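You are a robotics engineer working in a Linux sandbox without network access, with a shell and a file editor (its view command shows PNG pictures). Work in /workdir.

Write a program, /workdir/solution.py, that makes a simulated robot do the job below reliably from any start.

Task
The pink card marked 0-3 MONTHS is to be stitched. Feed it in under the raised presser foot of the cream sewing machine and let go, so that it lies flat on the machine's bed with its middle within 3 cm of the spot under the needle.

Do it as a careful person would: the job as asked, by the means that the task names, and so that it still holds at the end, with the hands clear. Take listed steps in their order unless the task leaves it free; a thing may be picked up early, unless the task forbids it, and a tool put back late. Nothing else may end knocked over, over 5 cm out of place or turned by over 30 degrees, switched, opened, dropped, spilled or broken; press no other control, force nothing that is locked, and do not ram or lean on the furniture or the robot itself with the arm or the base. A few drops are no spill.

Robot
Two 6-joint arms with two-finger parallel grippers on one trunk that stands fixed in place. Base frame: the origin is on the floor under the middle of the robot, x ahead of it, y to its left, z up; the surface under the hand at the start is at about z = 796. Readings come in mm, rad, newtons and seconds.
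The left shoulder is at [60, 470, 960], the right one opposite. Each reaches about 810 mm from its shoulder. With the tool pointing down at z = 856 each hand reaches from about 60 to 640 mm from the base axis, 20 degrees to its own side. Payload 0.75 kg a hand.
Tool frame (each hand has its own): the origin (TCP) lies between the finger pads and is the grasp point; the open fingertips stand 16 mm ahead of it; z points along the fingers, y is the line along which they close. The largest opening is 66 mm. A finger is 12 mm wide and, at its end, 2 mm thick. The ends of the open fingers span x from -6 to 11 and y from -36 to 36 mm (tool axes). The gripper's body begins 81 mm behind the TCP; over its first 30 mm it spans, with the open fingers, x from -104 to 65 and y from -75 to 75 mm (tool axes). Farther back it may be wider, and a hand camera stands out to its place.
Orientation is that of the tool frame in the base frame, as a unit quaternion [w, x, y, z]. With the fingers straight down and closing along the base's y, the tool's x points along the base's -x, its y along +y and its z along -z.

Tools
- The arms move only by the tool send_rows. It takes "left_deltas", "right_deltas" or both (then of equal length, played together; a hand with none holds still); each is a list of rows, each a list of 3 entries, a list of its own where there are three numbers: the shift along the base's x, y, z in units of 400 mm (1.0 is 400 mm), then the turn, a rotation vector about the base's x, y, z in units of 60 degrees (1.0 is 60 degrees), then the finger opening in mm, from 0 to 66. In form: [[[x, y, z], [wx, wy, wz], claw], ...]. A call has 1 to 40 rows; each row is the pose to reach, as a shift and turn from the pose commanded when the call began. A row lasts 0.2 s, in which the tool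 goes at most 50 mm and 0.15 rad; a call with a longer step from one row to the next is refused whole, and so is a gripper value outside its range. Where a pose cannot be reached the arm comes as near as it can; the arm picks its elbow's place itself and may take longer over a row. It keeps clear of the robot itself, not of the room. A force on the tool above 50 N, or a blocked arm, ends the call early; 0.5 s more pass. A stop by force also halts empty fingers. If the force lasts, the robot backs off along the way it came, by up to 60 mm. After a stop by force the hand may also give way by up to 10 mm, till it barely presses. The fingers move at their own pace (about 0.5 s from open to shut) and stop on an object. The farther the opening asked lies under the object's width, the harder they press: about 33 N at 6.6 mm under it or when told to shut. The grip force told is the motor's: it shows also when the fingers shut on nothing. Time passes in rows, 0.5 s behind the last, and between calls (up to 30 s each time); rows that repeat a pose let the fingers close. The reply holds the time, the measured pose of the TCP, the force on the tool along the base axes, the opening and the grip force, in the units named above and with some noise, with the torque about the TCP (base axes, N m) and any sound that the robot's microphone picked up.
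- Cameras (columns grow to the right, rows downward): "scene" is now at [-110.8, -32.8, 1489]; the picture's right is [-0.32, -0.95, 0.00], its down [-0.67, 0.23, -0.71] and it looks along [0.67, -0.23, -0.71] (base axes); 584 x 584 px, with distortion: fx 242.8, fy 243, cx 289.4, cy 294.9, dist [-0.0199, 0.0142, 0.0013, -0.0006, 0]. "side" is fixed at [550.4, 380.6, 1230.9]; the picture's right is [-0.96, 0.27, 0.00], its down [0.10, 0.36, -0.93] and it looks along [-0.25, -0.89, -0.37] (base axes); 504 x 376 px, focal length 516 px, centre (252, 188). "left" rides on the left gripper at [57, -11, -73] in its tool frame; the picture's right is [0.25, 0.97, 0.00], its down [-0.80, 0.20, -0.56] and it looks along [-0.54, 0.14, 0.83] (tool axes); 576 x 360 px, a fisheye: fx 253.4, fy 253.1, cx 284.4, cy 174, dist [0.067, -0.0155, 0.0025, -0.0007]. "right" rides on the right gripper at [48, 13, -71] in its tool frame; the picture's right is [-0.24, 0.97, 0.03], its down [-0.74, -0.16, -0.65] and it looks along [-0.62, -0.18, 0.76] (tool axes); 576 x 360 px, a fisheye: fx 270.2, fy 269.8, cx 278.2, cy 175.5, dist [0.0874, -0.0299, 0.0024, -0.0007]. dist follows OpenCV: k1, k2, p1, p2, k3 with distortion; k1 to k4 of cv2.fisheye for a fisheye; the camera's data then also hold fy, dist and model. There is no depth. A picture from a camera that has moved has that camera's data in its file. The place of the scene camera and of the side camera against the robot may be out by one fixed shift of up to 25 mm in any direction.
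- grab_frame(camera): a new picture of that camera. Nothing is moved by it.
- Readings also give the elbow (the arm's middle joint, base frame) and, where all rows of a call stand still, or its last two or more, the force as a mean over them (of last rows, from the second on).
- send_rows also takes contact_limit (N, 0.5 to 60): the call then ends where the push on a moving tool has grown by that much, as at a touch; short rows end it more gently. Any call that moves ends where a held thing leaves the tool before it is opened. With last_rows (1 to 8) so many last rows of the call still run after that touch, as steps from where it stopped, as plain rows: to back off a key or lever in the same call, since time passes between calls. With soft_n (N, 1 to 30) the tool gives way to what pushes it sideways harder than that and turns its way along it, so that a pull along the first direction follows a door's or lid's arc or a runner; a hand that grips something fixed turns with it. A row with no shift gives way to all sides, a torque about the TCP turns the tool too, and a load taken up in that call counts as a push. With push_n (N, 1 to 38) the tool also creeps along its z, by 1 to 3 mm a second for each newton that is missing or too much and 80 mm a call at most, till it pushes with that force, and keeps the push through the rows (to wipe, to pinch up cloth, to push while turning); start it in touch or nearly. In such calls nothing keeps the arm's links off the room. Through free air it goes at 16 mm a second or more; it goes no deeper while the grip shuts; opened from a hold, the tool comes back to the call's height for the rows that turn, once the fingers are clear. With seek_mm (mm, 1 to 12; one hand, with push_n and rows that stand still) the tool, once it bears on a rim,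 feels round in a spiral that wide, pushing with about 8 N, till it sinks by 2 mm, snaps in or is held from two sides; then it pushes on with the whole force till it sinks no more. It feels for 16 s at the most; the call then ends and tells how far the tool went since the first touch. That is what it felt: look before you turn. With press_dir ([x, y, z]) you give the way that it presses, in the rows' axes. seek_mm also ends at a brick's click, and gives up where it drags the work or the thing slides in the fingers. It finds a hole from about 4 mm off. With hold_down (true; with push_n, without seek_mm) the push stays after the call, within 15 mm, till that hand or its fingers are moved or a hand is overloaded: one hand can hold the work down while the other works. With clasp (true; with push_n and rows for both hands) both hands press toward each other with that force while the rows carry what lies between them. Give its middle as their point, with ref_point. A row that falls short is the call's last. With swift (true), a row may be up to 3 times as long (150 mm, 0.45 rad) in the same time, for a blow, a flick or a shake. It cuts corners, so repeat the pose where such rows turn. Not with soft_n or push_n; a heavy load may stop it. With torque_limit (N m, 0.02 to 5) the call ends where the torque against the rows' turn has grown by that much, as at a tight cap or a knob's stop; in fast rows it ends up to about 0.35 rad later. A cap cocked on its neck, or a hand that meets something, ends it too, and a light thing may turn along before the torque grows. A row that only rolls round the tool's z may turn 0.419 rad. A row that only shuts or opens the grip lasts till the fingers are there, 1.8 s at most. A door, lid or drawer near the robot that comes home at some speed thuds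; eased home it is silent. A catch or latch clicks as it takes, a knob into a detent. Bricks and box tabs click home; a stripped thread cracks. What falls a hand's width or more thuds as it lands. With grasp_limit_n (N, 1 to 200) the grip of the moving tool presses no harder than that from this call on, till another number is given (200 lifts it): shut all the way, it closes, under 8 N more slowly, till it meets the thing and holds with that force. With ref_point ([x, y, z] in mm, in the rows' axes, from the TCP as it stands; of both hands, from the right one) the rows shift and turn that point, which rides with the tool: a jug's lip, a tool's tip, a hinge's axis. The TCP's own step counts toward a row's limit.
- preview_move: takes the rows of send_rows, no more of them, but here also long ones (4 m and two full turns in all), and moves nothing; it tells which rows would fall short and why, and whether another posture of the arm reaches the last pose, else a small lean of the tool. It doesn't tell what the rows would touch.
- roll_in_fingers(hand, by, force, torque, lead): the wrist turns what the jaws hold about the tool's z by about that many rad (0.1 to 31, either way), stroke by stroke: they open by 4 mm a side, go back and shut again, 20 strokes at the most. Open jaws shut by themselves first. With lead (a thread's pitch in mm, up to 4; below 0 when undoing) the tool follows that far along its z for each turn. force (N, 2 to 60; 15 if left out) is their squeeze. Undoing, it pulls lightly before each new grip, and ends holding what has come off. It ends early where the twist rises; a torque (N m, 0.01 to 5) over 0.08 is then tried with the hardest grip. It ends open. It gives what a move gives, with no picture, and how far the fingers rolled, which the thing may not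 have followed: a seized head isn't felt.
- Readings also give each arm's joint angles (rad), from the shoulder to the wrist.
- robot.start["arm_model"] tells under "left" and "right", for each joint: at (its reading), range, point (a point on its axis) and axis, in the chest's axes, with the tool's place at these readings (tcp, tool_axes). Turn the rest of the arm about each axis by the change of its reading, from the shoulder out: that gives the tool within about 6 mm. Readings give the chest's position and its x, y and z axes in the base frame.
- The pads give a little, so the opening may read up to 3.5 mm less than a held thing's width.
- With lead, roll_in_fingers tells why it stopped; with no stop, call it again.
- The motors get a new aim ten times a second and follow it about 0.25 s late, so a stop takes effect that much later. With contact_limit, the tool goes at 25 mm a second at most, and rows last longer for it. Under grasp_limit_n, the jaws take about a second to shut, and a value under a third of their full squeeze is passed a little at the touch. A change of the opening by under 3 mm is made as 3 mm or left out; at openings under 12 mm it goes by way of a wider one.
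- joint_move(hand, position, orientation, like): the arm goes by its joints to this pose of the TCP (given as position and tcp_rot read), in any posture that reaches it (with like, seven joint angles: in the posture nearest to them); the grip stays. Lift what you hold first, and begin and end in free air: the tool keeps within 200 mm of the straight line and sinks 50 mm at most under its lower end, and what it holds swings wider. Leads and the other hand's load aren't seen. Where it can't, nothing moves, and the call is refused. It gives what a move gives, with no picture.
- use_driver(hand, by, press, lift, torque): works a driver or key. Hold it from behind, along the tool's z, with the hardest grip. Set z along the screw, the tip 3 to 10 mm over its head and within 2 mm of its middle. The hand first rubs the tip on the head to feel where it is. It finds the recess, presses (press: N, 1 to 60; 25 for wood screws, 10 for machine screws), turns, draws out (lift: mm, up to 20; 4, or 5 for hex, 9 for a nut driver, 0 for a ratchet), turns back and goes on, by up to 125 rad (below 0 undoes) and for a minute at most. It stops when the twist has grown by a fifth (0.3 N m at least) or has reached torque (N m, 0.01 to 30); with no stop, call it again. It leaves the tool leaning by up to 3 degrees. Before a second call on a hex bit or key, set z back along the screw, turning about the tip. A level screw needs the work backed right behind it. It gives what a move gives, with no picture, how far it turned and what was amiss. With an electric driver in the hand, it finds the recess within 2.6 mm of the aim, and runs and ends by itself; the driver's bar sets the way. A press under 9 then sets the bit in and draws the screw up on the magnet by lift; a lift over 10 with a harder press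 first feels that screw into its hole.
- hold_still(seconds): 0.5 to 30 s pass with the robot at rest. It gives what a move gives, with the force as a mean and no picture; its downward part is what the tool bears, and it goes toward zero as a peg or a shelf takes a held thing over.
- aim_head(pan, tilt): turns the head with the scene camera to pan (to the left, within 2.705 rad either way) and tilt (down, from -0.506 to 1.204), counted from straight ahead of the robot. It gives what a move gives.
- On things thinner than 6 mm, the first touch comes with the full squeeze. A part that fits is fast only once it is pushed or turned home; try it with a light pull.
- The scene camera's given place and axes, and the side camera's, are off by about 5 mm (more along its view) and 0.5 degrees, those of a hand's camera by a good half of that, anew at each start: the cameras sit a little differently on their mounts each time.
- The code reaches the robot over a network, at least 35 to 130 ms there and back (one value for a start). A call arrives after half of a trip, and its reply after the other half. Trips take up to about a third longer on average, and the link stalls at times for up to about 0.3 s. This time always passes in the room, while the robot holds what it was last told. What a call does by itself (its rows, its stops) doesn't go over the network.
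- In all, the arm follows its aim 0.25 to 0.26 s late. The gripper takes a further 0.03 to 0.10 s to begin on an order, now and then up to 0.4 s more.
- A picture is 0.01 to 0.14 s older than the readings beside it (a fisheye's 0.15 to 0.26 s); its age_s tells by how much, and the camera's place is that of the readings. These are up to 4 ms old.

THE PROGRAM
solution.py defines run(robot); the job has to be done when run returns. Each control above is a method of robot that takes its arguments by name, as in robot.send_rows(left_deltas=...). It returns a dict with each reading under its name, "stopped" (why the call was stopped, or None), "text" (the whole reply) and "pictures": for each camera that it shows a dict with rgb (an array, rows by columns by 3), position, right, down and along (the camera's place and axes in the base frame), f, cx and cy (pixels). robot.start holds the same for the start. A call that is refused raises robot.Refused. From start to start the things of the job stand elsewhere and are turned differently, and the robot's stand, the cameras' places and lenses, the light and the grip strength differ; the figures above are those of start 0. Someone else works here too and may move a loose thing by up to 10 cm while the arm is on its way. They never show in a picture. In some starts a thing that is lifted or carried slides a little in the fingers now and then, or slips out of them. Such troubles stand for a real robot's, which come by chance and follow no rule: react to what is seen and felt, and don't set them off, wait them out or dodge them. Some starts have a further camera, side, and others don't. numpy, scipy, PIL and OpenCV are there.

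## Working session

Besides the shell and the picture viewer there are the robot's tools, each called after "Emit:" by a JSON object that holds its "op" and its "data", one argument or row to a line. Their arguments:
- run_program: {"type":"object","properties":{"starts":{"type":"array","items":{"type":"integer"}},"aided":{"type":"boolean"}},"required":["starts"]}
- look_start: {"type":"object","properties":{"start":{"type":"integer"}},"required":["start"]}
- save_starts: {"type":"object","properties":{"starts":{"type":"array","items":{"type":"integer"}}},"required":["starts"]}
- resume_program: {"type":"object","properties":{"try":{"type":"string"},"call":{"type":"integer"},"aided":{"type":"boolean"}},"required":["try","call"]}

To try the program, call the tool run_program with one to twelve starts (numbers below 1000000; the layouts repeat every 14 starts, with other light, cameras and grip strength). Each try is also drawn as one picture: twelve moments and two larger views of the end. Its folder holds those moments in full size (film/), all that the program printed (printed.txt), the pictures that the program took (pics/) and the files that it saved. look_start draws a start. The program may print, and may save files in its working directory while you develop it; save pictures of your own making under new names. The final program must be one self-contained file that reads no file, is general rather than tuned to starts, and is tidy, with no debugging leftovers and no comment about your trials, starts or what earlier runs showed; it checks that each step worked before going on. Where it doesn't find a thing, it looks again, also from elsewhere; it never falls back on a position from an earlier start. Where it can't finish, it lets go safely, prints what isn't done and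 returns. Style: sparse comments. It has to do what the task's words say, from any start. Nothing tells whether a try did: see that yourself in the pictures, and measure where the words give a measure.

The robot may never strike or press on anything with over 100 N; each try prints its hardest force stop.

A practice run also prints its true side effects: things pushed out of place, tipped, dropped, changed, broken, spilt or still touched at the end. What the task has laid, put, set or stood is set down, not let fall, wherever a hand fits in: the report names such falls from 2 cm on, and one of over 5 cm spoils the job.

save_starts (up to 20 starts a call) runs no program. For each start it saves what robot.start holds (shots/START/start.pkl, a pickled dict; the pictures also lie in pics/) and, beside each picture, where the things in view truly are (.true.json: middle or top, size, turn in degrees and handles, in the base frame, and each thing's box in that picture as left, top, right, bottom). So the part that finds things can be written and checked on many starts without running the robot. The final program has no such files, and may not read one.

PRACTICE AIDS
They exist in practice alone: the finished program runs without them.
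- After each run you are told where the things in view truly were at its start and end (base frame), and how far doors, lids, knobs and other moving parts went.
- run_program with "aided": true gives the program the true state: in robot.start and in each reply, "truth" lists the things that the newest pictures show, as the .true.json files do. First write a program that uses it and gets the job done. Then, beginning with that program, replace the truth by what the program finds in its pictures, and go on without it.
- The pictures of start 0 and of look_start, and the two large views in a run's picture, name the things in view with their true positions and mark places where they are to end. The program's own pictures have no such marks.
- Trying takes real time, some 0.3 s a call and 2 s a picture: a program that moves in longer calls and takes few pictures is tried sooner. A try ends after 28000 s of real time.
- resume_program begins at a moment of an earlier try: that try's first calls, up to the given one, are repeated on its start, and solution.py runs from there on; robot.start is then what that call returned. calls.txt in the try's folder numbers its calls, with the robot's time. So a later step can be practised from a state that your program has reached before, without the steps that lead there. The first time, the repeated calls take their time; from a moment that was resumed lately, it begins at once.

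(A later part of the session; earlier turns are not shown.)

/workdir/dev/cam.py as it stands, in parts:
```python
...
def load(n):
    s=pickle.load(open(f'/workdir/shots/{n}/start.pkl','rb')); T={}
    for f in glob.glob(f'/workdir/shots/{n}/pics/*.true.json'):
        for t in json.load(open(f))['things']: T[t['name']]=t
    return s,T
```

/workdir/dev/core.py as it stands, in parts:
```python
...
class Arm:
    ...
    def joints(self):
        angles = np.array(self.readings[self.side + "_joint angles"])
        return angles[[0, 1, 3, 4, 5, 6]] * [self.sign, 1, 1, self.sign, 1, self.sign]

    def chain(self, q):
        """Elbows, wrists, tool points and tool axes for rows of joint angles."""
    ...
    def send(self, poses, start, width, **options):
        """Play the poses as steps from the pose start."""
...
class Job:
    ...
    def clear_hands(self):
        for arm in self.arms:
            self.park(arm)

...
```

```bash
cd /workdir; cut -c1-330 runs/008_start0/printed.txt | head -150
```

```text
> step (12)
   #1 t2.2 r n8 [-69.8 -25.4 172.3] miss [ 3.1  2.5 -5.9] at [ 282.7 -388.9 1221.1] w 66.0 F [ 2. -1. -8.]  
   #2 t4.7 r n10 [ -52.3 -239.8    5.9] miss [-0.3 -4.2  3. ] at [ 230.1 -632.9 1230. ] w 66.0 F [ 6. -3.  4.]  
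   #3 t9.0 l n18 [-129.6  274.   211.3] miss [ 1.2 -3.1  8.3] at [ 161.   256.1 1235.1] w 66.0 F [  4. -10.  14.]  
   #4 t12.8 l n16 [ 69.4 372.8  -8.4] miss [ 0.3  4.2 -2.2] at [ 230.7  633.1 1224.5] w 66.0 F [ 6.  5. 14.]  
   #6 pic scene [0] ([335.0, -176.0, 797.0], 177.0, 0)
  find_card 0.5s (O([ 0.3  0.  -0.  -0. ] sc1.00 [1. 1. 1. 1.]) P([ 303.4 -152.2  860. ] -3.2) 0.898)
  find_card 0.4s (O([ 0.3  0.  -0.   0. ] sc1.00 [1. 1. 1. 1.]) P([ 343.6 -164.1  798.3] -3.2) 0.986)
  find_bench 1.1s P([ 296.6 -161.5  797.1] -3.2)
  find_machine 0.0s P([ 502.6 -412.2  862. ] -3.0)
  find_posts 0.0s (P([ 616.  -189.6  797.1] -3.2))
> first_look ()
  plan_look 0.0s (right [ 0.3 -0.2  2.4  0.6  0.8 -1.4])
   #7 t20.9 r n22 [  83.   336.  -291.3] miss [-1.7  1.1  9.8] at [ 311.4 -295.8  948.5] w 66.0 F [ 2. -1.  8.]  
   #8 pic scene [1] ([335.0, -176.0, 797.0], 177.0, 0)
  find_card 0.3s (O([-0.1  0.2 -0.1  0. ] sc1.00 [1. 1. 1. 1.]) P([ 343.5 -164.3  798.3] -3.4) 0.986)
  find_card 0.3s (O([-5.2  1.1 -3.2 -0. ] sc0.65 [0.6 0.  1.  1. ]) P([ 296.2 -150.8  863.2] -6.5) 0.982)
   #9 pic right [2] ([335.0, -176.0, 797.0], 177.0, 0)
  fit_error 0.0s O([ 9.8 10.9 -1.9  0.8  0.5  0.9] sc1.00 [1. 1. 1. 1.])
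  fit_error 0.0s O([ 9.9  9.8 -2.2  1.1  0.6  0.9] sc1.00 [1. 1. 1. 1.])
  fit_error 0.0s O([ 9.7  9.  -2.4  1.3  0.5  0.8] sc1.00 [1. 1. 1. 1.])
  fit_error 0.0s O([ 9.4  7.5 -2.6  1.7  0.5  0.7] sc1.00 [1. 1. 1. 1.])
  fit_error 0.0s O([10.1 10.5 -1.9  0.9  0.6  0.9] sc1.00 [1. 1. 1. 1.])
  fit_error 0.0s O([ 9.9  9.7 -2.   1.1  0.6  0.9] sc1.00 [1. 1. 1. 1.])
  fit_error 0.0s O([ 9.6  8.9 -2.3  1.3  0.5  0.8] sc1.00 [1. 1. 1. 1.])
  plan_take 0.0s None
  plan_take 0.7s {card=P([317.4  16.2 800.2] -3.2) grasp=([283.9  11.4 820.6] R[66.8 33.  90. ]) yaw=66.800 held=P([ 22.2 -28.9   0. ] -70.0) way=(-40 -90) at_card=[ 1.1  0.2  2.2 -0.3 -0.3  1.8] at_machine=[ 0.9  0.4  2.1  1.7 -1.5  0.9]}
> slide ([-16.4 191.2   0. ])
  plan_slide 0.0s (right [ 0.7 -0.1  2.3  0.2  0.5 -0.4] [ 358.4 -176.4  801.4] R[55.8 66.  -0. ] [-16.4 191.2   0. ])
   #10 t24.3 r n6 [ -8.   76.3 -57.5] miss [-3.8 -1.4 -5.2] at [ 299.6 -220.9  885.8] w 66.0 F [-3. -5.  4.]  
   #11 pic scene [3] ([335.0, -176.0, 797.0], 177.0, 0)
  find_card 0.3s (O([0.1 3.1 0.3 0. ] sc1.00 [1. 1. 1. 1.]) P([ 333.5 -175.1  800.2] -3.0) 0.987)
  find_card 0.4s (O([18.7  7.8 -7.8  0. ] sc0.65 [0.8 1.  0.8 0. ]) P([689.7 390.4 865.1] 21.2) 0.986)
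   #12 pic right [4] ([335.0, -176.0, 797.0], 177.0, 0)
  fit_error 0.0s O([ 2.4 -2.1  0.8 -0.4  0.4  0.7] sc0.95 [1.  0.9 0.9 1. ])
  fit_error 0.0s O([ 2.3 -2.5  0.9 -0.2  0.4  0.7] sc0.97 [1.  0.9 1.  1. ])
  fit_error 0.0s O([ 2.5 -2.7  1.4 -0.3  0.5  0.9] sc0.97 [1.  0.9 1.  1. ])
  fit_error 0.0s O([ 2.6 -3.1  1.8 -0.2  0.6  1. ] sc0.97 [1.  1.  0.9 1. ])
  fit_error 0.0s O([ 2.5 -2.2  1.3 -0.5  0.5  0.8] sc0.97 [1.  1.  0.9 1. ])
  fit_error 0.0s O([ 2.4 -2.6  1.3 -0.3  0.5  0.8] sc0.95 [1.  0.9 0.9 1. ])
  fit_error 0.0s O([ 2.6 -2.8  1.6 -0.3  0.6  0.9] sc0.97 [1.  0.9 1.  1. ])
  fit_error 0.0s O([ 1.9 -2.8  1.5 -0.2  0.5  0.8] sc0.90 [1.  0.7 0.9 1. ])
  fit_error 0.0s O([ 1.8 -2.9  1.7 -0.3  0.5  0.8] sc0.90 [1.  0.7 0.9 1. ])
  fit_error 0.0s O([ 1.8 -2.9  1.8 -0.3  0.5  0.8] sc0.90 [1.  0.7 0.9 1. ])
  fit_error 0.0s O([ 1.8 -3.3  2.1 -0.2  0.5  0.8] sc0.90 [1.  0.7 0.9 1. ])
   #13 t26.5 r n1 [0. 0. 0.] miss [0.2 0.8 0. ] at [ 299.8 -220.1  885.8] w 0.0 F [-3. -4.  3.]  
   #14 t28.1 r n5 [ 52.6  40.9 -53.1] miss [-2.4 -4.2 -1. ] at [ 350.  -183.4  831.7] w 0.0 F [-10.  -7.   4.]  
   #15 t28.8 r n1 [2.4 4.2 1. ] miss [2.5 0.1 0.5] at [ 354.9 -179.1  833.2] w 0.0 F [-10. -11.   2.]  
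   #16 t29.6 r n1 [-2.5 -0.1 -0.5] miss [2.1 2.4 1. ] at [ 354.5 -176.8  833.7] w 0.0 F [-0. -3.  6.]  
   #17 t31.5 r n7 [0. 0. 0.] miss [  0.8   2.2 -10.3] at [ 355.3 -174.6  823.4] w 0.0 F [3. 1. 7.] push 
   #18 t33.5 r n7 [0. 0. 0.] miss [ 1.3  1.1 -4.2] at [ 356.6 -173.5  819.2] w 0.0 F [ 1.  1. 10.] push 
   #19 pic scene [5] ([337.0, -175.0, 797.0], 177.0, 0)
  find_card 0.5s (O([ 0.1 -0.   0.6 -0. ] sc0.78 [1.  1.  0.5 0.6]) P([ 334.3 -173.7  800.2] -3.1) 0.985)
  find_card 0.4s (O([ 22.6   2.3 -14.1   0. ] sc0.60 [0.7 1.  0.7 0. ]) P([691.4 385.  865.1] 10.3) 0.986)
   #20 t39.0 r n20 [-16.4 191.2   0. ] miss [ 1.1 -3.7  1.9] at [341.3  14.  821.1] w 0.0 F [ -7. -16.   8.] push 
   #21 t40.2 r n3 [-11.4 -16.8  80.7] miss [ -0.8  -1.7 -25.6] at [329.1  -4.5 876.2] w 0.0 F [10. 17. -4.]  
> step (12)
   #22 pic scene [6] ([320.0, 4.0, 797.0], 177.0, 0)
  find_card 0.5s (O([ 7.5 -0.4  0.3 -0. ] sc0.72 [0.9 1.  1.  0. ]) P([320.8   3.2 800.2] -2.9) 0.985)
  find_card 0.4s (O([12.6 12.8 21.7  0. ] sc0.60 [0.7 1.  0.7 0. ]) P([683.5 396.4 865.1] 52.1) 0.986)
  plan_take 0.2s {card=P([320.8   3.2 800.2] -2.9) grasp=([283.8   9.5 820.6] R[66.8 33.  90. ]) yaw=66.800 held=P([ 13.3 -36.6   0. ] -69.7) way=(-30 -90) at_card=[ 1.   0.2  2.2 -0.4 -0.3  1.9] at_machine=[ 0.9  0.3  2.3  1.6 -1.4  1. ]}
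> take_and_feed ({card=P([320.8   3.2 800.2] -2.9) grasp=([283.8   9.5 820.6] R[66.8 33.  90. ]) yaw=66.800 held=P([ 13.3 -36.6   0. ] -69.7) way=(-30 -90) at_card=[ 1.   0.2  2.2 -0.4 -0.3  1.9] at_machine=[ 0.9  0.3  2.3  1.6 -1.4  1. ]})
   #23 t45.1 r n32 [  79.1 -340.7   69.9] miss [-89.4 377.9 155.1] at [ 318.8   32.7 1101.2] w 65.8 F [ 9. 16. -3.]  
   #24 pic right [7] ([320.0, 4.0, 797.0], 177.0, 0)
numpy/_core/fromnumeric.py:3860: RuntimeWarning: Mean of empty slice.
  return _methods._mean(a, axis=axis, dtype=dtype,
numpy/_core/_methods.py:144: RuntimeWarning: invalid value encountered in scalar divide
  ret = ret.dtype.type(ret / rcount)
  fit_error 0.0s O([-0. -0.  0.  0.  0.  0.] scnan [0. 0. 0. 0.])
  fit_error 0.0s O([-0. -0.  0.  0.  0.  0.] scnan [0. 0. 0. 0.])
Setback: the hand's camera does not show the needle plate.
> step (12)
   #25 pic scene [8] ([320.0, 4.0, 797.0], 177.0, 0)
  find_card 0.4s (O([-0.5  0.  -0.1 -0. ] sc1.00 [1. 1. 1. 1.]) P([320.2   3.3 800.2] -3.0) 0.985)
  find_card 0.4s (O([18.3  8.9 -1.6  0. ] sc0.62 [0.8 1.  0.7 0. ]) P([688.  392.2 865.1] 26.3) 0.986)
  plan_take 0.2s {card=P([320.2   3.3 800.2] -3.0) grasp=([283.2  -1.4 820.6] R[66.8 33.  90. ]) yaw=66.800 held=P([ 23.4 -32.2   0. ] -69.8) way=(-40 -90) at_card=[ 1.   0.2  2.2 -0.4 -0.3  1.9] at_machine=[ 0.9  0.4  2.1  1.7 -1.5  0.9]}
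> take_and_feed ({card=P([320.2   3.3 800.2] -3.0) grasp=([283.2  -1.4 820.6] R[66.8 33.  90. ]) yaw=66.800 held=P([ 23.4 -32.2   0. ] -69.8) way=(-40 -90) at_card=[ 1.   0.2  2.2 -0.4 -0.3  1.9] at_machine=[ 0.9  0.4  2.1  1.7 -1.5  0.9]})
   #26 t54.5 r n38 [ 104.7 -362.5 -155. ] miss [-1.5 -2.9 22.8] at [ 422.  -332.7  969. ] w 65.8 F [2. 2. 5.]  
   #27 pic right [9] ([320.0, 4.0, 797.0], 177.0, 0)
  fit_error 0.0s O([-0.3  3.7 -1.1  0.1  0.9  0.5] sc0.68 [0.9 0.4 0.6 0.8])
  fit_error 0.0s O([-1.4  2.4  0.8  0.8  1.   1.2] sc0.65 [0.8 0.3 0.8 0.7])
   #28 t60.3 r n24 [-140.6  281.   -52.9] miss [  0.9  -5.5 -10.4] at [282.3 -57.2 905.7] w 65.8 F [ 5.  9. -5.]  
   #29 pic scene [10] ([320.0, 4.0, 797.0], 177.0, 0)
  find_card 0.4s (O([-0.6 -0.1  0.3 -0. ] sc1.00 [1. 1. 1. 1.]) P([321.2   3.1 800.2] -3.1) 0.985)
  find_card 0.4s (O([ 21.4   4.2 -11.4   0. ] sc0.60 [0.7 1.  0.7 0. ]) P([690.9 386.7 865.1] 13.1) 0.986)
   #30 pic right [11] ([320.0, 4.0, 797.0], 177.0, 0)
  fit_error 0.1s O([ 69.   73.   21.2  14.  -22.5  13.8] sc-0.44 [0.3 0.  0.  0.7])
  fit_error 0.0s O([ 5.6 -7.6 -4.4 -1.7 -0.5  0.1] sc0.82 [0.8 0.5 1.  1. ])
  fit_error 0.0s O([ 5.7 -8.  -3.9 -1.6 -0.4  0.1] sc0.82 [0.8 0.5 1.  1. ])
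  fit_error 0.0s O([ 5.6 -8.3 -3.8 -1.5 -0.3  0.1] sc0.82 [0.8 0.5 1.  1. ])
  fit_error 0.0s O([ 5.3 -8.8 -3.2 -1.4 -0.3  0.1] sc0.82 [0.8 0.5 1.  1. ])
  fit_error 0.0s O([ 5.2 -7.6 -4.1 -1.7 -0.6  0.1] sc0.82 [0.8 0.5 1.  1. ])
  fit_error 0.0s O([ 5.3 -8.1 -3.8 -1.6 -0.4  0.1] sc0.82 [0.8 0.5 1.  1. ])
  fit_error 0.0s O([ 5.3 -8.3 -3.5 -1.6 -0.4  0.1] sc0.82 [0.8 0.5 1.  1. ])
  fit_error 0.0s O([-2.  -6.7 -0.8 -2.8 -1.8 -0.5] sc0.61 [0.5 0.1 1.  1. ])
  fit_error 0.0s O([-1.9 -6.9 -0.1 -2.9 -1.6 -0.6] sc0.58 [0.4 0.1 1.  1. ])
  fit_error 0.0s O([-2.  -7.1  0.8 -3.  -1.5 -0.5] sc0.61 [0.5 0.1 1.  1. ])
   #31 t62.7 r n3 [-22.4  22.  -58.6] miss [ 0.3  0.7 13. ] at [260.2 -34.5 860.1] w 65.8 F [2. 3. 7.]  
   #32 t64.1 r n3 [  2.5   5.7 -32. ] miss [-3.9 -4.2 -6.9] at [258.8 -33.  821.2] w 65.8 F [-5. -9.  8.]  
   #33 t64.8 r n1 [3.9 4.2 6.9] miss [ 0.5 -1.1 -4.2] at [263.2 -29.9 823.9] w 65.8 F [ -3. -10.   4.]  
   #34 t65.6 r n1 [-0.5  1.1  4.2] miss [ 1.  -0.4 -4.5] at [263.7 -29.2 823.6] w 65.8 F [-3. -7. -4.]  
   #35 t67.0 r n4 [13.9 35.4  1.5] miss [1.2 2.6 8.3] at [278.8   8.8 833.4] w 65.8 F [ -5. -11.   5.]  
   #36 t67.7 r n1 [-1.2 -2.6 -8.3] miss [0.6 1.6 0. ] at [278.2   7.8 825.1] w 65.8 F [ -5. -10.   6.]  
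   #37 t70.3 r n10 [-2.7 -6.7 34.3] miss [ -1.4   0.3 -15.5] at [274.1   1.4 843.9] w 0.0 F [  5.  12. -11.]  
   #38 t72.1 r n6 [36.3 -2.3 58.4] miss [ 0.5  4.7 18.1] at [310.9   3.8 920.4] w 0.0 F [2. 4. 6.]  
   #39 t76.2 r n18 [ 181.  -295.3  -23.3] miss [-2.6 -0.1 -2.5] at [ 489.3 -291.6  894.6] w 0.0 F [ -9. -12.   6.]  
   #40 pic scene [12] ([341.0, 28.0, 797.0], 158.0, 0)
  find_held 0.0s None
Setback: the card is not in the fingers.
> step (12)
   #41 pic scene [13] ([341.0, 28.0, 797.0], 158.0, 0)
  find_card 0.4s (O([-0.1  0.1 -0.4 -0. ] sc1.00 [1. 1. 1. 1.]) P([341.6  26.7 800.2] -21.7) 0.985)
  find_card 0.4s (O([-5.6  1.3  3.1 -0. ] sc0.62 [0.9 0.  0.6 1. ]) P([293.2  21.6 865.1] -18.2) 0.982)
  plan_take 0.0s None
  plan_take 1.0s {card=P([320.3  68.  800.2] -21.7) grasp=([285.6  70.  820.9] R[66.8 26.  90. ]) yaw=66.800 held=P([ 11.9 -32.7   0. ] -88.5) way=(-30 -90) at_card=[ 1.1  0.3  2.1 -0.1 -0.4  1.6] at_machine=[ 0.9  0.3  2.3  1.6 -1.4  1. ]}
> slide ([-21.3  41.3   0. ])
  plan_slide 0.1s (right [ 1.   0.3  1.9  0.1  0.4 -0.1] [352.6  22.4 801.4] R[62.4 58.  -0. ] [-21.3  41.3   0. ])
   #42 t79.1 r n2 [-17.7 -41.4  22. ] miss [  0.5  -1.7 -11.9] at [ 472.1 -334.7  904.7] w 0.0 F [  9.  11. -10.]  
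   #43 t83.9 r n28 [-161.4  302.9  -22. ] miss [ 41.9  -2.9 182.5] at [ 352.6  -34.7 1065.2] w 66.0 F [-10. -10.  -0.]  
   #44 pic scene [14] ([341.0, 28.0, 797.0], 158.0, 0)
  find_card 0.4s (O([-0.1 -0.  -0.9 -0. ] sc1.00 [1. 1. 1. 1.]) P([341.8  26.6 800.2] -21.7) 0.985)
  find_card 0.4s (O([-5.8  1.4  2.7 -0. ] sc0.68 [0.9 0.  0.8 1. ]) P([293.2  21.6 865.1] -18.1) 0.982)
   #45 pic right [15] ([341.0, 28.0, 797.0], 158.0, 0)
Setback: the hand's camera does not show the card.
> step (12)
   #46 pic scene [16] ([341.0, 28.0, 797.0], 158.0, 0)
  find_card 0.4s (O([ 0.1  0.4 -0.3 -0. ] sc1.00 [1. 1. 1. 1.]) P([341.8  26.7 800.2] -21.6) 0.985)
  find_card 0.4s (O([-5.5  1.7  3.5 -0. ] sc0.65 [0.9 0.  0.7 1. ]) P([293.3  21.7 865.1] -17.8) 0.982)
  plan_take 0.0s None
  plan_take 0.8s {card=P([320.3  68.  800.2] -21.6) grasp=([285.6  70.  820.9] R[66.8 26.  90. ]) yaw=66.800 held=P([ 11.9 -32.7   0. ] -88.4) way=(-30 -90) at_card=[ 1.1  0.3  2.1 -0.1 -0.4  1.6] at_machine=[ 0.9  0.3  2.3  1.6 -1.4  1. ]}
> slide ([-21.5  41.3   0. ])
  plan_slide 0.1s (right [ 1.   0.3  1.9  0.1  0.4 -0.1] [352.8  22.4 801.4] R[62.3 58.   0. ] [-21.5  41.3   0. ])
   #47 t89.4 r n10 [ -41.2    3.2 -182.3] miss [-3.5 -4.   3.3] at [307.9 -35.5 886.2] w 66.0 F [ -7. -15.   0.]  
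   #48 pic scene [17] ([341.0, 28.0, 797.0], 158.0, 0)
  find_card 0.5s (O([0.4 1.1 3.4 0. ] sc1.00 [1. 1. 1. 1.]) P([341.9  26.3 800.2] -22.4) 0.986)
  find_card 0.5s (O([-5.5  0.4  3.1 -0. ] sc0.57 [1.  0.  0.3 1. ]) P([293.   19.4 865.1] -22.7) 0.984)
   #49 pic right [18] ([341.0, 28.0, 797.0], 158.0, 0)
  fit_error 0.0s O([ 4.  -5.9 -2.  -0.6 -0.9  0.4] sc0.95 [1.  0.8 1.  1. ])
  fit_error 0.0s O([ 3.9 -6.6 -2.  -0.3 -0.9  0.5] sc0.95 [1.  0.8 1.  1. ])
  fit_error 0.0s O([ 4.2 -7.4 -1.8 -0.2 -0.8  0.7] sc0.95 [1.  0.8 1.  1. ])
  fit_error 0.0s O([ 4.2 -6.5 -1.9 -0.4 -0.8  0.6] sc0.95 [1.  0.8 1.  1. ])
   #50 t91.8 r n1 [0. 0. 0.] miss [-1.6  1.1  0. ] at [306.3 -34.4 886.2] w 0.0 F [ -8. -11.   2.]  
   #51 t93.3 r n5 [ 38.6  55.1 -51. ] miss [-2.  -1.1 -4.2] at [342.9  19.6 831. ] w 0.0 F [ -8. -13.   4.]  
   #52 t94.1 r n1 [2.  1.1 4.2] miss [ 1.5  2.3 -0.7] at [346.4  23.  834.5] w 0.0 F [-10. -15.   2.]  
   #53 t94.9 r n1 [-1.5 -2.3  0.7] miss [ 1.7  2.2 -0.8] at [346.6  22.9 834.4] w 0.0 F [3. 8. 2.]  
   #54 t96.8 r n7 [0. 0. 0.] miss [  1.    0.7 -12.7] at [347.6  23.6 821.7] w 0.0 F [1. 5. 6.] push 
   #55 pic scene [19] ([341.0, 28.0, 797.0], 158.0, 0)
  find_card 0.5s (O([-1.3 -1.9 -3.8 -0. ] sc0.67 [1.  1.  0.4 0.3]) P([341.8  27.2 800.2] -22.4) 0.985)
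  find_card 0.4s (O([ 2.6 -6.7 -6.4 -0. ] sc0.57 [1.  1.  0.3 0. ]) P([302.6  15.8 865.1] -24.9) 0.984)
   #56 t99.3 r n5 [-21.5  41.3   0. ] miss [ 3.7 -2.4  0.4] at [329.8  62.5 822.1] w 0.0 F [ -6. -17.   8.] push 
```

View /workdir/runs/008_start0/film.png

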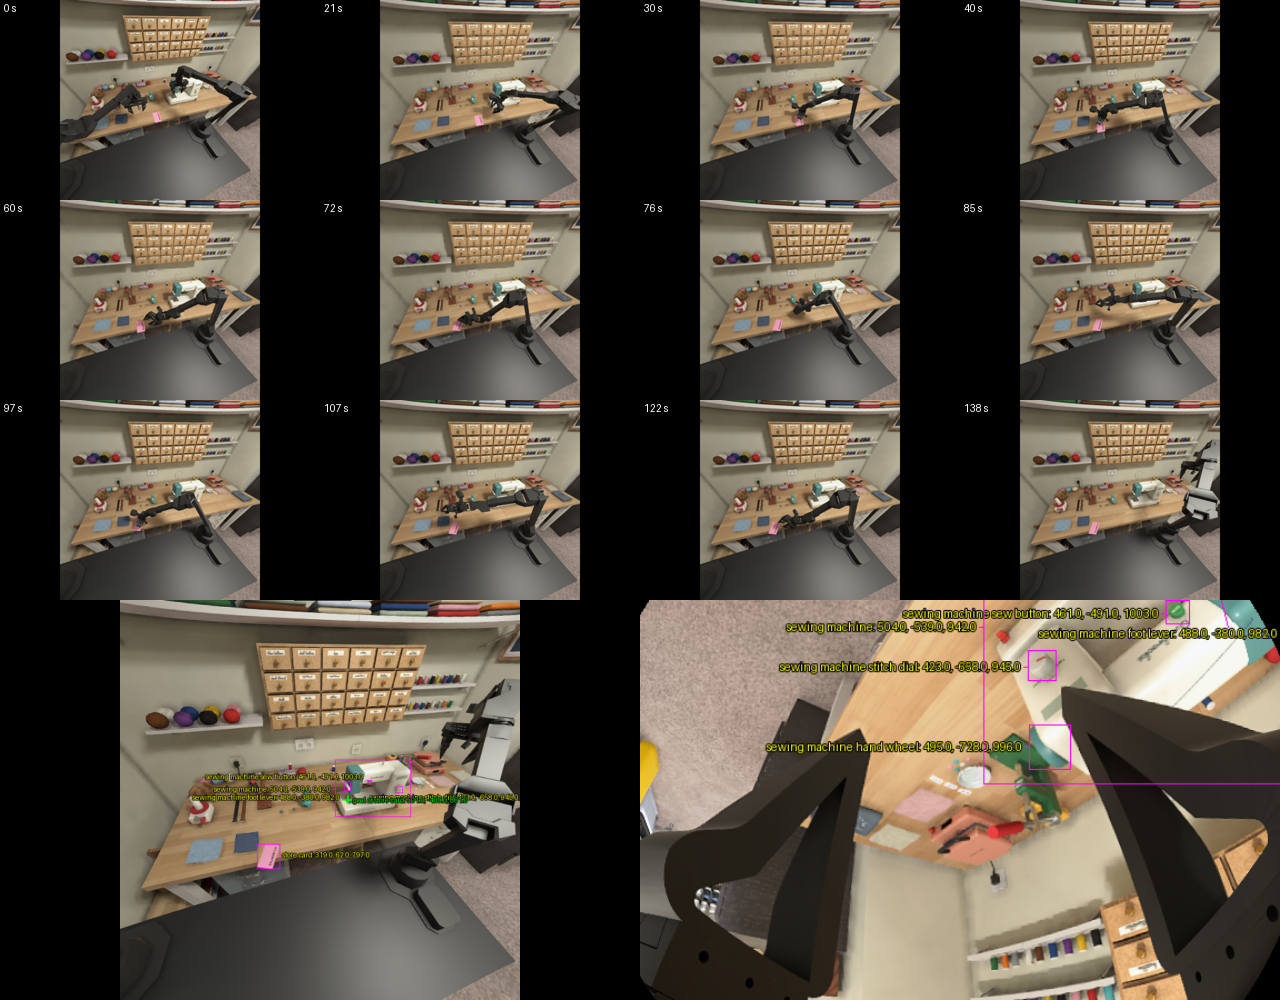

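```bash
cd /workdir; cat runs/005_start3/printed.txt | tail -12; sed -n 150,175p runs/008_start0/printed.txt | cut -c1-250; cd dev; python - <<'E'
import pickle,numpy as np
L=pickle.load(open('../runs/008_start0/log.pkl','rb'))
for i,l in enumerate(L): print(i,l['cam'],l['by'],l['state']['right_joint angles'])
print(L[7]['state']['text']);print(L[15]['state']['text']); print(L[5]['state']['text'])
from cam import load
s,T=load(0);print(s['arm_model']['right']['range'])
E
```

```text
  File "solution.py", line 58, in run
    jm(r,'right',[250,-200,1270],tool_rot(60,0,0))
    ~~^^^^^^^^^^^^^^^^^^^^^^^^^^^^^^^^^^^^^^^^^^^^
  File "solution.py", line 52, in jm
    rep=r.note(r.r.joint_move(hand=h,position=[float(v) for v in p],orientation=[w,x,y,z],like=q.tolist()))
               ~~~~~~~~~~~~~~^^^^^^^^^^^^^^^^^^^^^^^^^^^^^^^^^^^^^^^^^^^^^^^^^^^^^^^^^^^^^^^^^^^^^^^^^^^^^
           ~~~~~~~~~~~~^^
Refused: it found no way there; nothing moved
   #56 t99.3 r n5 [-21.5  41.3   0. ] miss [ 3.7 -2.4  0.4] at [329.8  62.5 822.1] w 0.0 F [ -6. -17.   8.] push 
   #57 t100.5 r n3 [-12.3 -23.5  77.4] miss [ -3.    0.7 -26.1] at [314.5  39.7 873.4] w 0.0 F [ 8. 17. -4.]  
> step (12)
   #58 pic scene [20] ([319.0, 62.0, 797.0], 157.0, 0)
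  find_card 0.5s (O([-1.2  0.6 -0.1 -0. ] sc0.72 [1.  1.  0.6 0.3]) P([318.6  61.4 800.2] -22.9) 0.985)
  find_card 0.4s (O([ 21.    1.2 -16.4   0. ] sc0.57 [0.6 1.  0.7 0. ]) P([691.1 384.8 865.1] 10.4) 0.986)
  plan_take 0.1s {card=P([318.6  61.4 800.2] -22.9) grasp=([285.3  63.3 820.9] R[66.8 26.  90. ]) yaw=66.800 held=P([ 11.4 -31.4   0. ] -89.7) way=(-30 -90) at_card=[ 1.1  0.3  2.2 -0.1 -0.4  1.6] at_machine=[ 0.9  0.3  2.3  1.6 -1.4  1. ]}
> take_and_feed ({card=P([318.6  61.4 800.2] -22.9) grasp=([285.3  63.3 820.9] R[66.8 26.  90. ]) yaw=66.800 held=P([ 11.4 -31.4   0. ] -89.7) way=(-30 -90) at_card=[ 1.1  0.3  2.2 -0.1 -0.4  1.6] at_machine=[ 0.9  0.3  2.3  1.6 -1.4  1. ]})
   #59 t104.8 r n30 [  93.8 -384.8   71.9] miss [-110.   410.4  130.4] at [ 298.3   65.3 1075.7] w 65.8 F [ 5. 19. -1.]  
   #60 pic right [21] ([319.0, 62.0, 797.0], 157.0, 0)
  fit_error 0.0s O([-0. -0.  0.  0.  0.  0.] scnan [0. 0. 0. 0.])
  fit_error 0.0s O([-0. -0.  0.  0.  0.  0.] scnan [0. 0. 0. 0.])
Setback: the hand's camera does not show the needle plate.
> step (12)
   #61 pic scene [22] ([319.0, 62.0, 797.0], 157.0, 0)
  find_card 0.4s (O([-0.4  0.3 -0.7 -0. ] sc1.00 [1. 1. 1. 1.]) P([319.9  61.  800.2] -22.4) 0.985)
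  find_card 0.4s (O([-6.   1.5  2.9 -0. ] sc0.65 [0.9 0.  0.7 1. ]) P([273.3  52.6 865.1] -18.9) 0.982)
  plan_take 0.1s {card=P([319.9  61.  800.2] -22.4) grasp=([285.3  63.  820.9] R[66.8 26.  90. ]) yaw=66.800 held=P([ 11.9 -32.6   0. ] -89.2) way=(-30 -90) at_card=[ 1.1  0.3  2.2 -0.1 -0.4  1.6] at_machine=[ 0.9  0.3  2.3  1.6 -1.4  1. ]}
> take_and_feed ({card=P([319.9  61.  800.2] -22.4) grasp=([285.3  63.  820.9] R[66.8 26.  90. ]) yaw=66.800 held=P([ 11.9 -32.6   0. ] -89.2) way=(-30 -90) at_card=[ 1.1  0.3  2.2 -0.1 -0.4  1.6] at_machine=[ 0.9  0.3  2.3  1.6 -1.4  1. ]})
   #62 t107.1 r n24 [ 110.1 -410.5 -129.3] miss [-113.   410.3  129.1] at [ 295.4   65.1 1075.5] w 65.8 F [ 4. 19. -2.]  
   #63 pic right [23] ([319.0, 62.0, 797.0], 157.0, 0)
  fit_error 0.0s O([-0. -0.  0.  0.  0.  0.] scnan [0. 0. 0. 0.])
  fit_error 0.0s O([-0. -0.  0.  0.  0.  0.] scnan [0. 0. 0. 0.])
Setback: the hand's camera does not show the needle plate.
> step (12)
   #64 pic scene [24] ([319.0, 62.0, 797.0], 157.0, 0)
0 scene survey [-0.773, -0.445, 0.0, 1.436, 0.012, 1.845, -0.023]
1 scene see_card [0.316, -0.271, 0.0, 2.346, 0.613, 0.864, -1.384]
2 right gauge_on_card [0.316, -0.271, 0.0, 2.346, 0.613, 0.864, -1.384]
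3 scene see_card [0.749, -0.07, 0.0, 2.347, 0.218, 0.468, -0.403]
4 right gauge_on_card [0.749, -0.07, 0.0, 2.347, 0.218, 0.468, -0.403]
5 scene see_card [0.744, 0.29, 0.0, 2.159, 0.34, 0.269, -0.532]
6 scene see_card [1.066, 0.489, 0.0, 1.557, -0.082, 0.698, 0.154]
7 right gauge_on_plate [1.143, 0.105, 0.0, 1.791, -1.861, 0.141, 3.065]
8 scene see_card [1.143, 0.105, 0.0, 1.791, -1.861, 0.141, 3.065]
9 right gauge_on_plate [0.899, 0.353, 0.0, 2.094, 1.71, -1.548, 0.883]
10 scene see_card [1.035, 0.169, 0.0, 2.267, -0.349, -0.29, 1.826]
11 right gauge_on_card [1.035, 0.169, 0.0, 2.267, -0.349, -0.29, 1.826]
12 scene see_held [0.834, 0.688, 0.0, 1.766, 1.681, -1.485, 0.846]
13 scene see_card [0.834, 0.688, 0.0, 1.766, 1.681, -1.485, 0.846]
14 scene see_card [0.984, 0.014, 0.0, 1.96, 0.878, -0.017, -0.22]
15 right gauge_on_card [0.984, 0.014, 0.0, 1.96, 0.878, -0.017, -0.22]
16 scene see_card [0.984, 0.014, 0.0, 1.96, 0.878, -0.017, -0.22]
17 scene see_card [1.038, 0.312, 0.0, 1.864, 0.08, 0.414, -0.11]
18 right gauge_on_card [1.038, 0.312, 0.0, 1.864, 0.08, 0.414, -0.11]
19 scene see_card [1.03, 0.621, 0.0, 1.593, 0.11, 0.358, -0.136]
20 scene see_card [1.11, 0.532, 0.0, 1.536, -0.014, 0.534, 0.049]
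21 right gauge_on_plate [1.164, 0.192, 0.0, 1.702, -0.609, 0.061, 1.473]
22 scene see_card [1.164, 0.192, 0.0, 1.702, -0.609, 0.061, 1.473]
23 right gauge_on_plate [1.162, 0.187, 0.0, 1.721, -0.75, 0.024, 1.667]
24 scene see_card [1.162, 0.187, 0.0, 1.721, -0.75, 0.024, 1.667]
25 right gauge_on_plate [1.159, 0.187, 0.0, 1.723, -0.752, 0.016, 1.681]
26 scene see_card [1.159, 0.187, 0.0, 1.723, -0.752, 0.016, 1.681]
27 right gauge_on_plate [0.901, 0.229, 0.0, 2.306, 1.574, -1.442, 0.962]
28 scene see_card [1.126, 0.291, 0.0, 2.196, -0.077, -0.457, 1.616]
29 right gauge_on_card [1.126, 0.291, 0.0, 2.196, -0.077, -0.457, 1.616]
30 scene see_card [1.196, 0.682, 0.0, 1.868, 0.066, -0.525, 1.552]
t: 45.1
left_position: [230.7, 633.1, 1224.5]
left_tcp_rot: [0.132, -0.357, 0.923, 0.053]
left_force: [5.8, 3.7, 12.0]
left_wrist_torque: [-0.24, 0.33, 0.07]
left_width: 66.0
left_finger_force: 0.1
left_joint angles: [-0.766, -0.44, 0.0, 1.452, 0.005, 1.847, -0.026]
left_elbow: [7.1, 418.9, 1257.0]
right_position: [318.8, 32.7, 1101.2]
right_tcp_rot: [0.282, 0.064, 0.796, 0.531]
right_force: [8.8, 15.6, -2.7]
right_wrist_torque: [-0.06, 0.19, 0.37]
right_width: 65.8
right_finger_force: 0.1
right_joint angles: [1.143, 0.105, 0.0, 1.791, -1.861, 0.141, 3.065]
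right_elbow: [97.9, -388.3, 1252.0]
right hand out of reach, approached as far as the arm can: row 14 (row 14: joint 6 at its end (1 is at the shoulder); short by 5.0 mm and 0.035 rad)
right joints allow a turn about the tool's z of: [0.0, -6.109]
chest position: [-0.0, 0.1, 960.2]
chest axes: [[1.0, 0.0, 0.0], [0.0, 1.0, 0.0], [0.0, 0.0, 1.0]]
head pan, tilt: [-0.298, 0.75]
t: 83.9
left_position: [230.7, 633.1, 1224.4]
left_tcp_rot: [0.132, -0.357, 0.923, 0.053]
left_force: [7.2, 4.6, 11.4]
left_wrist_torque: [-0.26, 0.31, 0.08]
left_width: 66.0
left_finger_force: 0.2
left_joint angles: [-0.766, -0.442, 0.0, 1.452, 0.005, 1.847, -0.026]
left_elbow: [7.1, 418.9, 1257.0]
right_position: [352.6, -34.7, 1065.2]
right_tcp_rot: [0.383, -0.131, 0.821, 0.403]
right_force: [-9.9, -10.1, -0.3]
right_wrist_torque: [0.15, -0.25, -0.25]
right_width: 66.0
right_finger_force: 0.0
right_joint angles: [0.984, 0.014, 0.0, 1.96, 0.878, -0.017, -0.22]
right_elbow: [95.0, -416.9, 1259.2]
right hand out of reach, approached as far as the arm can: row 19 (row 19: the arm can't take that pose from this posture; short by 9.0 mm and 0.052 rad)
right joints allow a turn about the tool's z of: [4.887, -3.316]
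chest position: [-0.0, 0.1, 960.2]
chest axes: [[1.0, 0.0, 0.0], [0.0, 1.0, 0.0], [0.0, 0.0, 1.0]]
head pan, tilt: [-0.298, 0.75]
t: 33.5
left_position: [230.7, 633.1, 1224.5]
left_tcp_rot: [0.132, -0.357, 0.923, 0.053]
left_force: [6.9, 3.9, 12.0]
left_mean force: [6.67, 4.57, 12.14]
left_wrist_torque: [-0.25, 0.29, 0.04]
left_width: 66.0
left_finger_force: 0.2
left_joint angles: [-0.766, -0.44, 0.0, 1.45, 0.005, 1.847, -0.026]
left_elbow: [7.1, 418.9, 1257.0]
right_position: [356.6, -173.5, 819.2]
right_tcp_rot: [0.199, -0.452, 0.864, 0.099]
right_force: [1.0, 0.9, 10.3]
right_mean force: [2.4, 1.57, 9.2]
right_wrist_torque: [-0.22, 0.34, 0.07]
right_width: 0.0
right_finger_force: 25.0
right_joint angles: [0.744, 0.29, 0.0, 2.159, 0.34, 0.269, -0.532]
right_elbow: [165.0, -373.0, 1230.0]
right joints allow a turn about the tool's z of: [3.491, -2.443]
chest position: [-0.1, 0.1, 960.2]
chest axes: [[1.0, 0.0, 0.0001], [0.0, 1.0, 0.0], [-0.0001, 0.0, 1.0]]
head pan, tilt: [-0.298, 0.75]
[[-3.05433, 3.05433], [-1.81514, 1.22173], [0.0, 0.0], [0.03491, 3.10669], [-3.05433, 3.05433], [-1.8326, 2.19911], [-3.05433, 3.05433]]
```

```bash
cd /workdir/dev; cat > e4.py <<'E'
import pickle
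np.set_printoptions(precision=3, suppress=True, linewidth=200)
def run(robot):
    job=Job(robot); arm=job.arms[0]; job.clear_hands(); L=[]
    def fk(q):
        c=arm.chain(np.array([q],float)); return c[2][0],c[3][0]
    def jm(q):
        p,R=fk(q); x,y,z,w=Rotation.from_matrix(R).as_quat(); t=job.readings['t']
        try:
            job.readings.update(robot.joint_move(hand='right',position=p.tolist(),orientation=[w,x,y,z],like=[q[0],q[1],0,*q[2:]]))
            print('jm',np.array(q),arm.joints()-q,'dt %.1f'%(job.readings['t']-t),job.readings['stopped']); return True
        except robot.Refused as e: print('jm refused',q,e)
    for q in ([.3,-.6,1.9,0,1.,0],[.3,-.6,1.9,0,.3,0],[.3,-.6,1.9,0,-.3,0],[.9,-.4,2.1,1,-1,1.5],[1.2,-.2,2.1,0,.8,0],[1.3,0,2.,0.2,-.6,1.5],[1.3,.1,1.95,0.2,-.6,1.5]): jm(q)
    rnd=np.random.default_rng(0); q0=q=np.array(q)
    for i in range(45):
        g=q0+rnd.uniform(-1,1,6)*[.1,.12,.12,.3,.2,.3] if i%3==0 else q+rnd.normal(0,.02,6)
        n=6 if i%3==0 else 1
        P=[fk(q+(g-q)*k/n) for k in range(n+1)]
        arm.send(P[1:]+P[-1:]*(2*(i%2)),P[0],66)
        r=job.readings; L.append(dict(q0=q,q=g,read=arm.joints(),F=r['right_force'],M=r['right_wrist_torque'],p=r['right_position'],rest=i%2)); q=g
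    pickle.dump(L,open('lag.pkl','wb'))
    rows=[[[0,0,0.5],[0,0,0],66],[[0,0,2],[0,0,0],66]]
    print({k:v for k,v in robot.preview_move(right_deltas=rows).items()})
    print({k:v for k,v in robot.preview_move(right_deltas=rows[:1]).items()})
E
cat core.py e4.py > ../solution.py
```

```text
(no output)
```

Emit:
{"op": "run_program", "data": {
  "starts": [0,3],
  "aided": true
}}

```text
start 0: the program crashed; ended at 49 s after 30 calls; force stops 0; side effects: none; picture: runs/009_start0/film.png
truly, at the start (base frame, mm): store card middle [335.0, -176.0, 797.0], turned 177.0 degrees; sewing machine bed top [499.0, -446.0, 861.0], turned -93.0 degrees; sewing machine foot lever middle [488.0, -380.0, 982.0], turned to 0.1 degrees (shut 0.0, open 50.0); sewing machine needle bar middle [498.0, -427.0, 926.0], slid to 1.0 (shut 0.0, open 25.0); sewing machine presser foot middle [512.0, -428.0, 903.0], slid to 0.0 (shut 0.0, open 21.0); sewing machine middle [504.0, -539.0, 942.0], turned -93.0 degrees; denim patch middle [423.0, 160.0, 797.0], its own corners [[486.0, 212.0, 797.0], [376.0, 219.0, 801.0], [363.0, 110.0, 797.0], [473.0, 103.0, 797.0]], 100% lying open; sewing machine stitch dial middle [423.0, -658.0, 945.0], turned to 0.0 degrees (shut 0.0, open 120.0); fabric shaver power switch middle [571.0, -175.0, 875.0], slid to -0.0 (shut 0.0, open 13.0); bobbin middle [577.0, -31.0, 801.0], turned 147.0 degrees; belt punch lever middle [647.0, 59.0, 1013.0], turned to -0.0 degrees (shut 0.0, open 32.0); bobbin middle [575.0, -105.0, 801.0], turned 131.0 degrees; fabric shaver middle [594.0, -186.0, 859.0], turned -117.0 degrees; sewing machine power switch middle [411.0, -684.0, 822.0], slid to -0.0 (shut 0.0, open 13.0); belt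 punch ram middle [675.0, 58.0, 934.0], slid to -0.0 (shut 0.0, open 35.0); bobbin middle [665.0, -122.0, 801.0], turned -166.0 degrees
truly, at the end (base frame, mm): store card middle [335.0, -176.0, 797.0], turned 177.0 degrees; sewing machine bed top [499.0, -446.0, 861.0], turned -93.0 degrees; thermostat dial middle [252.0, 801.0, 1197.0], turned to 120.0 degrees (shut 0.0, open 240.0); hook rail first hook middle [458.0, 795.0, 1021.0], turned to 0.0 degrees (shut 0.0, open 42.0); denim patch middle [423.0, 160.0, 797.0], its own corners [[486.0, 212.0, 797.0], [376.0, 219.0, 801.0], [363.0, 110.0, 797.0], [473.0, 103.0, 797.0]], 100% lying open; hook rail second hook middle [518.0, 761.0, 1007.0], turned to 42.0 degrees (shut 0.0, open 42.0); blue bib middle [432.0, 346.0, 797.0], its own corners [[500.0, 411.0, 797.0], [381.0, 420.0, 797.0], [367.0, 283.0, 797.0], [486.0, 275.0, 798.0]], 100% lying open; hook rail third hook middle [581.0, 789.0, 1021.0], turned to 0.0 degrees (shut 0.0, open 42.0)
truly, parts that move: sewing machine foot lever turns from 0 (shut) to 50 (open) degrees: 0.1 at the start, 0.1 to 0.1 on the way, 0.1 at the end; sewing machine needle bar slides from 0 (shut) to 25 (open) mm: 1 at the start, 1 to 1 on the way, 1 at the end; sewing machine presser foot slides from 0 (shut) to 21 (open) mm: 0 at the start, 0 to 0 on the way, 0 at the end; sewing machine stitch dial turns from 0 (shut) to 120 (open) degrees: 0 at the start, 0 to 0 on the way, 0 at the end; fabric shaver power switch slides from 0 (shut) to 13 (open) mm: -0 at the start, -0 to -0 on the way, -0 at the end; belt punch lever turns from 0 (shut) to 32 (open) degrees: -0 at the start, -0 to -0 on the way, -0 at the end; sewing machine power switch slides from 0 (shut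) to 13 (open) mm: -0 at the start, -0 to -0 on the way, -0 at the end; belt punch ram slides from 0 (shut) to 35 (open) mm: -0 at the start, -0 to -0 on the way, -0 at the end
jm [ 0.3 -0.6  1.9  0.   1.   0. ] [-0.002  0.024 -0.006 -0.003  0.011  0.005] dt 2.0 None
jm [ 0.3 -0.6  1.9  0.   0.3  0. ] [-0.002  0.022  0.001  0.021  0.016 -0.023] dt 1.5 None
jm [ 0.3 -0.6  1.9  0.  -0.3  0. ] [ 0.002  0.021  0.001  0.023  0.01  -0.026] dt 1.4 None
jm [ 0.9 -0.4  2.1  1.  -1.   1.5] [-0.003 -0.003 -0.002  0.002  0.009 -0.009] dt 1.9 None
jm [ 1.2 -0.2  2.1  0.   0.8  0. ] [-0.003 -0.001  0.     0.003 -0.004  0.003] dt 2.8 None
jm [ 1.3  0.   2.   0.2 -0.6  1.5] [-0.001  0.     0.014 -0.003  0.01  -0.001] dt 2.3 None
jm [ 1.3   0.1   1.95  0.2  -0.6   1.5 ] [-0.001 -0.001  0.015 -0.001  0.007  0.001] dt 0.9 None
Traceback (most recent call last):
  File "solution.py", line 525, in send
    reply = self.robot.send_rows(**{self.side + "_deltas": rows}, **options)
Refused: row 1 steps farther than a row can; nothing moved

The above exception was the direct cause of the following exception:

Traceback (most recent call last):
  File "solution.py", line 1074, in run
    arm.send(P[1:]+P[-1:]*(2*(i%2)),P[0],66)
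    ~~~~~~~~^^^^^^^^^^^^^^^^^^^^^^^^^^^^^^^^
  File "solution.py", line 527, in send
    raise Setback(f"a move was refused: {refusal}") from refusal
<run_path>.Setback: a move was refused: row 1 steps farther than a row can; nothing moved

start 3: the program crashed; ended at 46 s after 30 calls; force stops 0; side effects: none; picture: runs/009_start3/film.png
truly, at the start (base frame, mm): store card middle [375.0, -211.0, 909.0], turned 178.0 degrees; sewing machine bed top [555.0, -430.0, 981.0], turned -92.0 degrees; blue bib middle [467.0, 459.0, 908.0], its own corners [[542.0, 534.0, 908.0], [408.0, 541.0, 908.0], [395.0, 387.0, 908.0], [529.0, 380.0, 909.0]], 100% lying open; sewing machine sew button middle [513.0, -481.0, 1140.0], slid to -0.0 (shut 0.0, open 3.0); sewing machine foot lever middle [541.0, -356.0, 1117.0], turned to 0.1 degrees (shut 0.0, open 50.0); sewing machine needle bar middle [554.0, -409.0, 1053.0], slid to 1.0 (shut 0.0, open 28.0); yarn winder crank middle [643.0, 492.0, 970.0], turned to -0.0 degrees (shut 0.0, open 360.0); sewing machine presser foot middle [569.0, -410.0, 1027.0], slid to 0.0 (shut 0.0, open 24.0); denim patch middle [460.0, 250.0, 909.0], its own corners [[529.0, 310.0, 908.0], [406.0, 315.0, 913.0], [392.0, 193.0, 908.0], [516.0, 186.0, 908.0]], 100% lying open; sewing machine middle [562.0, -535.0, 1071.0], turned -92.0 degrees; sewing machine stitch dial middle [472.0, -671.0, 1075.0], turned to 0.0 degrees (shut 0.0, open 120.0); yarn winder cone middle [744.0, 516.0, 1003.0], turned to -0.0 degrees (shut 0.0, open 360.0); sewing machine power switch middle [459.0, -699.0, 937.0], slid to -0.0 (shut 0.0, open 15.0); fabric shaver power switch middle [639.0, -210.0, 996.0], slid to -0.0 (shut 0.0,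 open 15.0); bag strap middle [738.0, 323.0, 909.0], turned 178.0 degrees
truly, at the end (base frame, mm): store card middle [375.0, -211.0, 909.0], turned 178.0 degrees; sewing machine bed top [555.0, -430.0, 981.0], turned -92.0 degrees; denim patch middle [460.0, 250.0, 909.0], its own corners [[529.0, 310.0, 908.0], [406.0, 315.0, 913.0], [392.0, 193.0, 908.0], [516.0, 186.0, 908.0]], 100% lying open; thermostat dial middle [257.0, 968.0, 1358.0], turned to 120.0 degrees (shut 0.0, open 240.0); hook rail first hook middle [489.0, 965.0, 1161.0], turned to 0.0 degrees (shut 0.0, open 42.0); blue bib middle [467.0, 459.0, 908.0], its own corners [[542.0, 534.0, 908.0], [408.0, 541.0, 908.0], [395.0, 387.0, 908.0], [529.0, 380.0, 909.0]], 100% lying open; hook rail second hook middle [557.0, 927.0, 1145.0], turned to 42.0 degrees (shut 0.0, open 42.0)
truly, parts that move: sewing machine sew button slides from 0 (shut) to 3 (open) mm: -0 at the start, -0 to -0 on the way, -0 at the end; sewing machine foot lever turns from 0 (shut) to 50 (open) degrees: 0.1 at the start, 0.1 to 0.1 on the way, 0.1 at the end; sewing machine needle bar slides from 0 (shut) to 28 (open) mm: 1 at the start, 1 to 1 on the way, 1 at the end; yarn winder crank turns from 0 (shut) to 360 (open) degrees: -0 at the start, -0 to -0 on the way, -0 at the end; sewing machine presser foot slides from 0 (shut) to 24 (open) mm: 0 at the start, 0 to 0 on the way, 0 at the end; sewing machine stitch dial turns from 0 (shut) to 120 (open) degrees: 0 at the start, 0 to 0 on the way, 0 at the end; yarn winder cone turns from 0 (shut) to 360 (open) degrees: -0 at the start, -0 to -0 on the way, -0 at the end; sewing machine power switch slides from 0 (shut) to 15 (open) mm: -0 at the start, -0 to -0 on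 the way, -0 at the end
jm [ 0.3 -0.6  1.9  0.   1.   0. ] [-0.009  0.021 -0.005  0.007  0.011 -0.005] dt 2.0 None
jm [ 0.3 -0.6  1.9  0.   0.3  0. ] [ 0.     0.019 -0.001 -0.012  0.011  0.01 ] dt 1.6 None
jm [ 0.3 -0.6  1.9  0.  -0.3  0. ] [ 0.     0.017  0.001  0.003  0.012 -0.002] dt 1.5 None
jm [ 0.9 -0.4  2.1  1.  -1.   1.5] [-0.006 -0.001  0.    -0.005  0.009 -0.003] dt 1.9 None
jm [ 1.2 -0.2  2.1  0.   0.8  0. ] [-0.003  0.001  0.001  0.005 -0.006  0.002] dt 2.9 None
jm [ 1.3  0.   2.   0.2 -0.6  1.5] [-0.005  0.002  0.018 -0.012  0.01   0.006] dt 2.3 None
jm [ 1.3   0.1   1.95  0.2  -0.6   1.5 ] [-0.003  0.003  0.019 -0.012  0.003  0.01 ] dt 1.0 None
Traceback (most recent call last):
  File "solution.py", line 525, in send
    reply = self.robot.send_rows(**{self.side + "_deltas": rows}, **options)
Refused: row 1 steps farther than a row can; nothing moved

The above exception was the direct cause of the following exception:

Traceback (most recent call last):
  File "solution.py", line 1074, in run
    arm.send(P[1:]+P[-1:]*(2*(i%2)),P[0],66)
    ~~~~~~~~^^^^^^^^^^^^^^^^^^^^^^^^^^^^^^^^
  File "solution.py", line 527, in send
    raise Setback(f"a move was refused: {refusal}") from refusal
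<run_path>.Setback: a move was refused: row 1 steps farther than a row can; nothing moved
```

```bash
cd /workdir/dev; sed -i 's/n=6 if i%3==0 else 1/n=8 if i%3==0 else 2/; s/for q in (\[.3,-.6,1.9,0,1.,0\].*\[1.3,0,2.,0.2,-.6,1.5\],/for q in ([1.3,0,2.,0.2,-.6,1.5],[.5,-.5,2,0,.5,0],/' e4.py; cat core.py e4.py > ../solution.py
```

```text
(no output)
```

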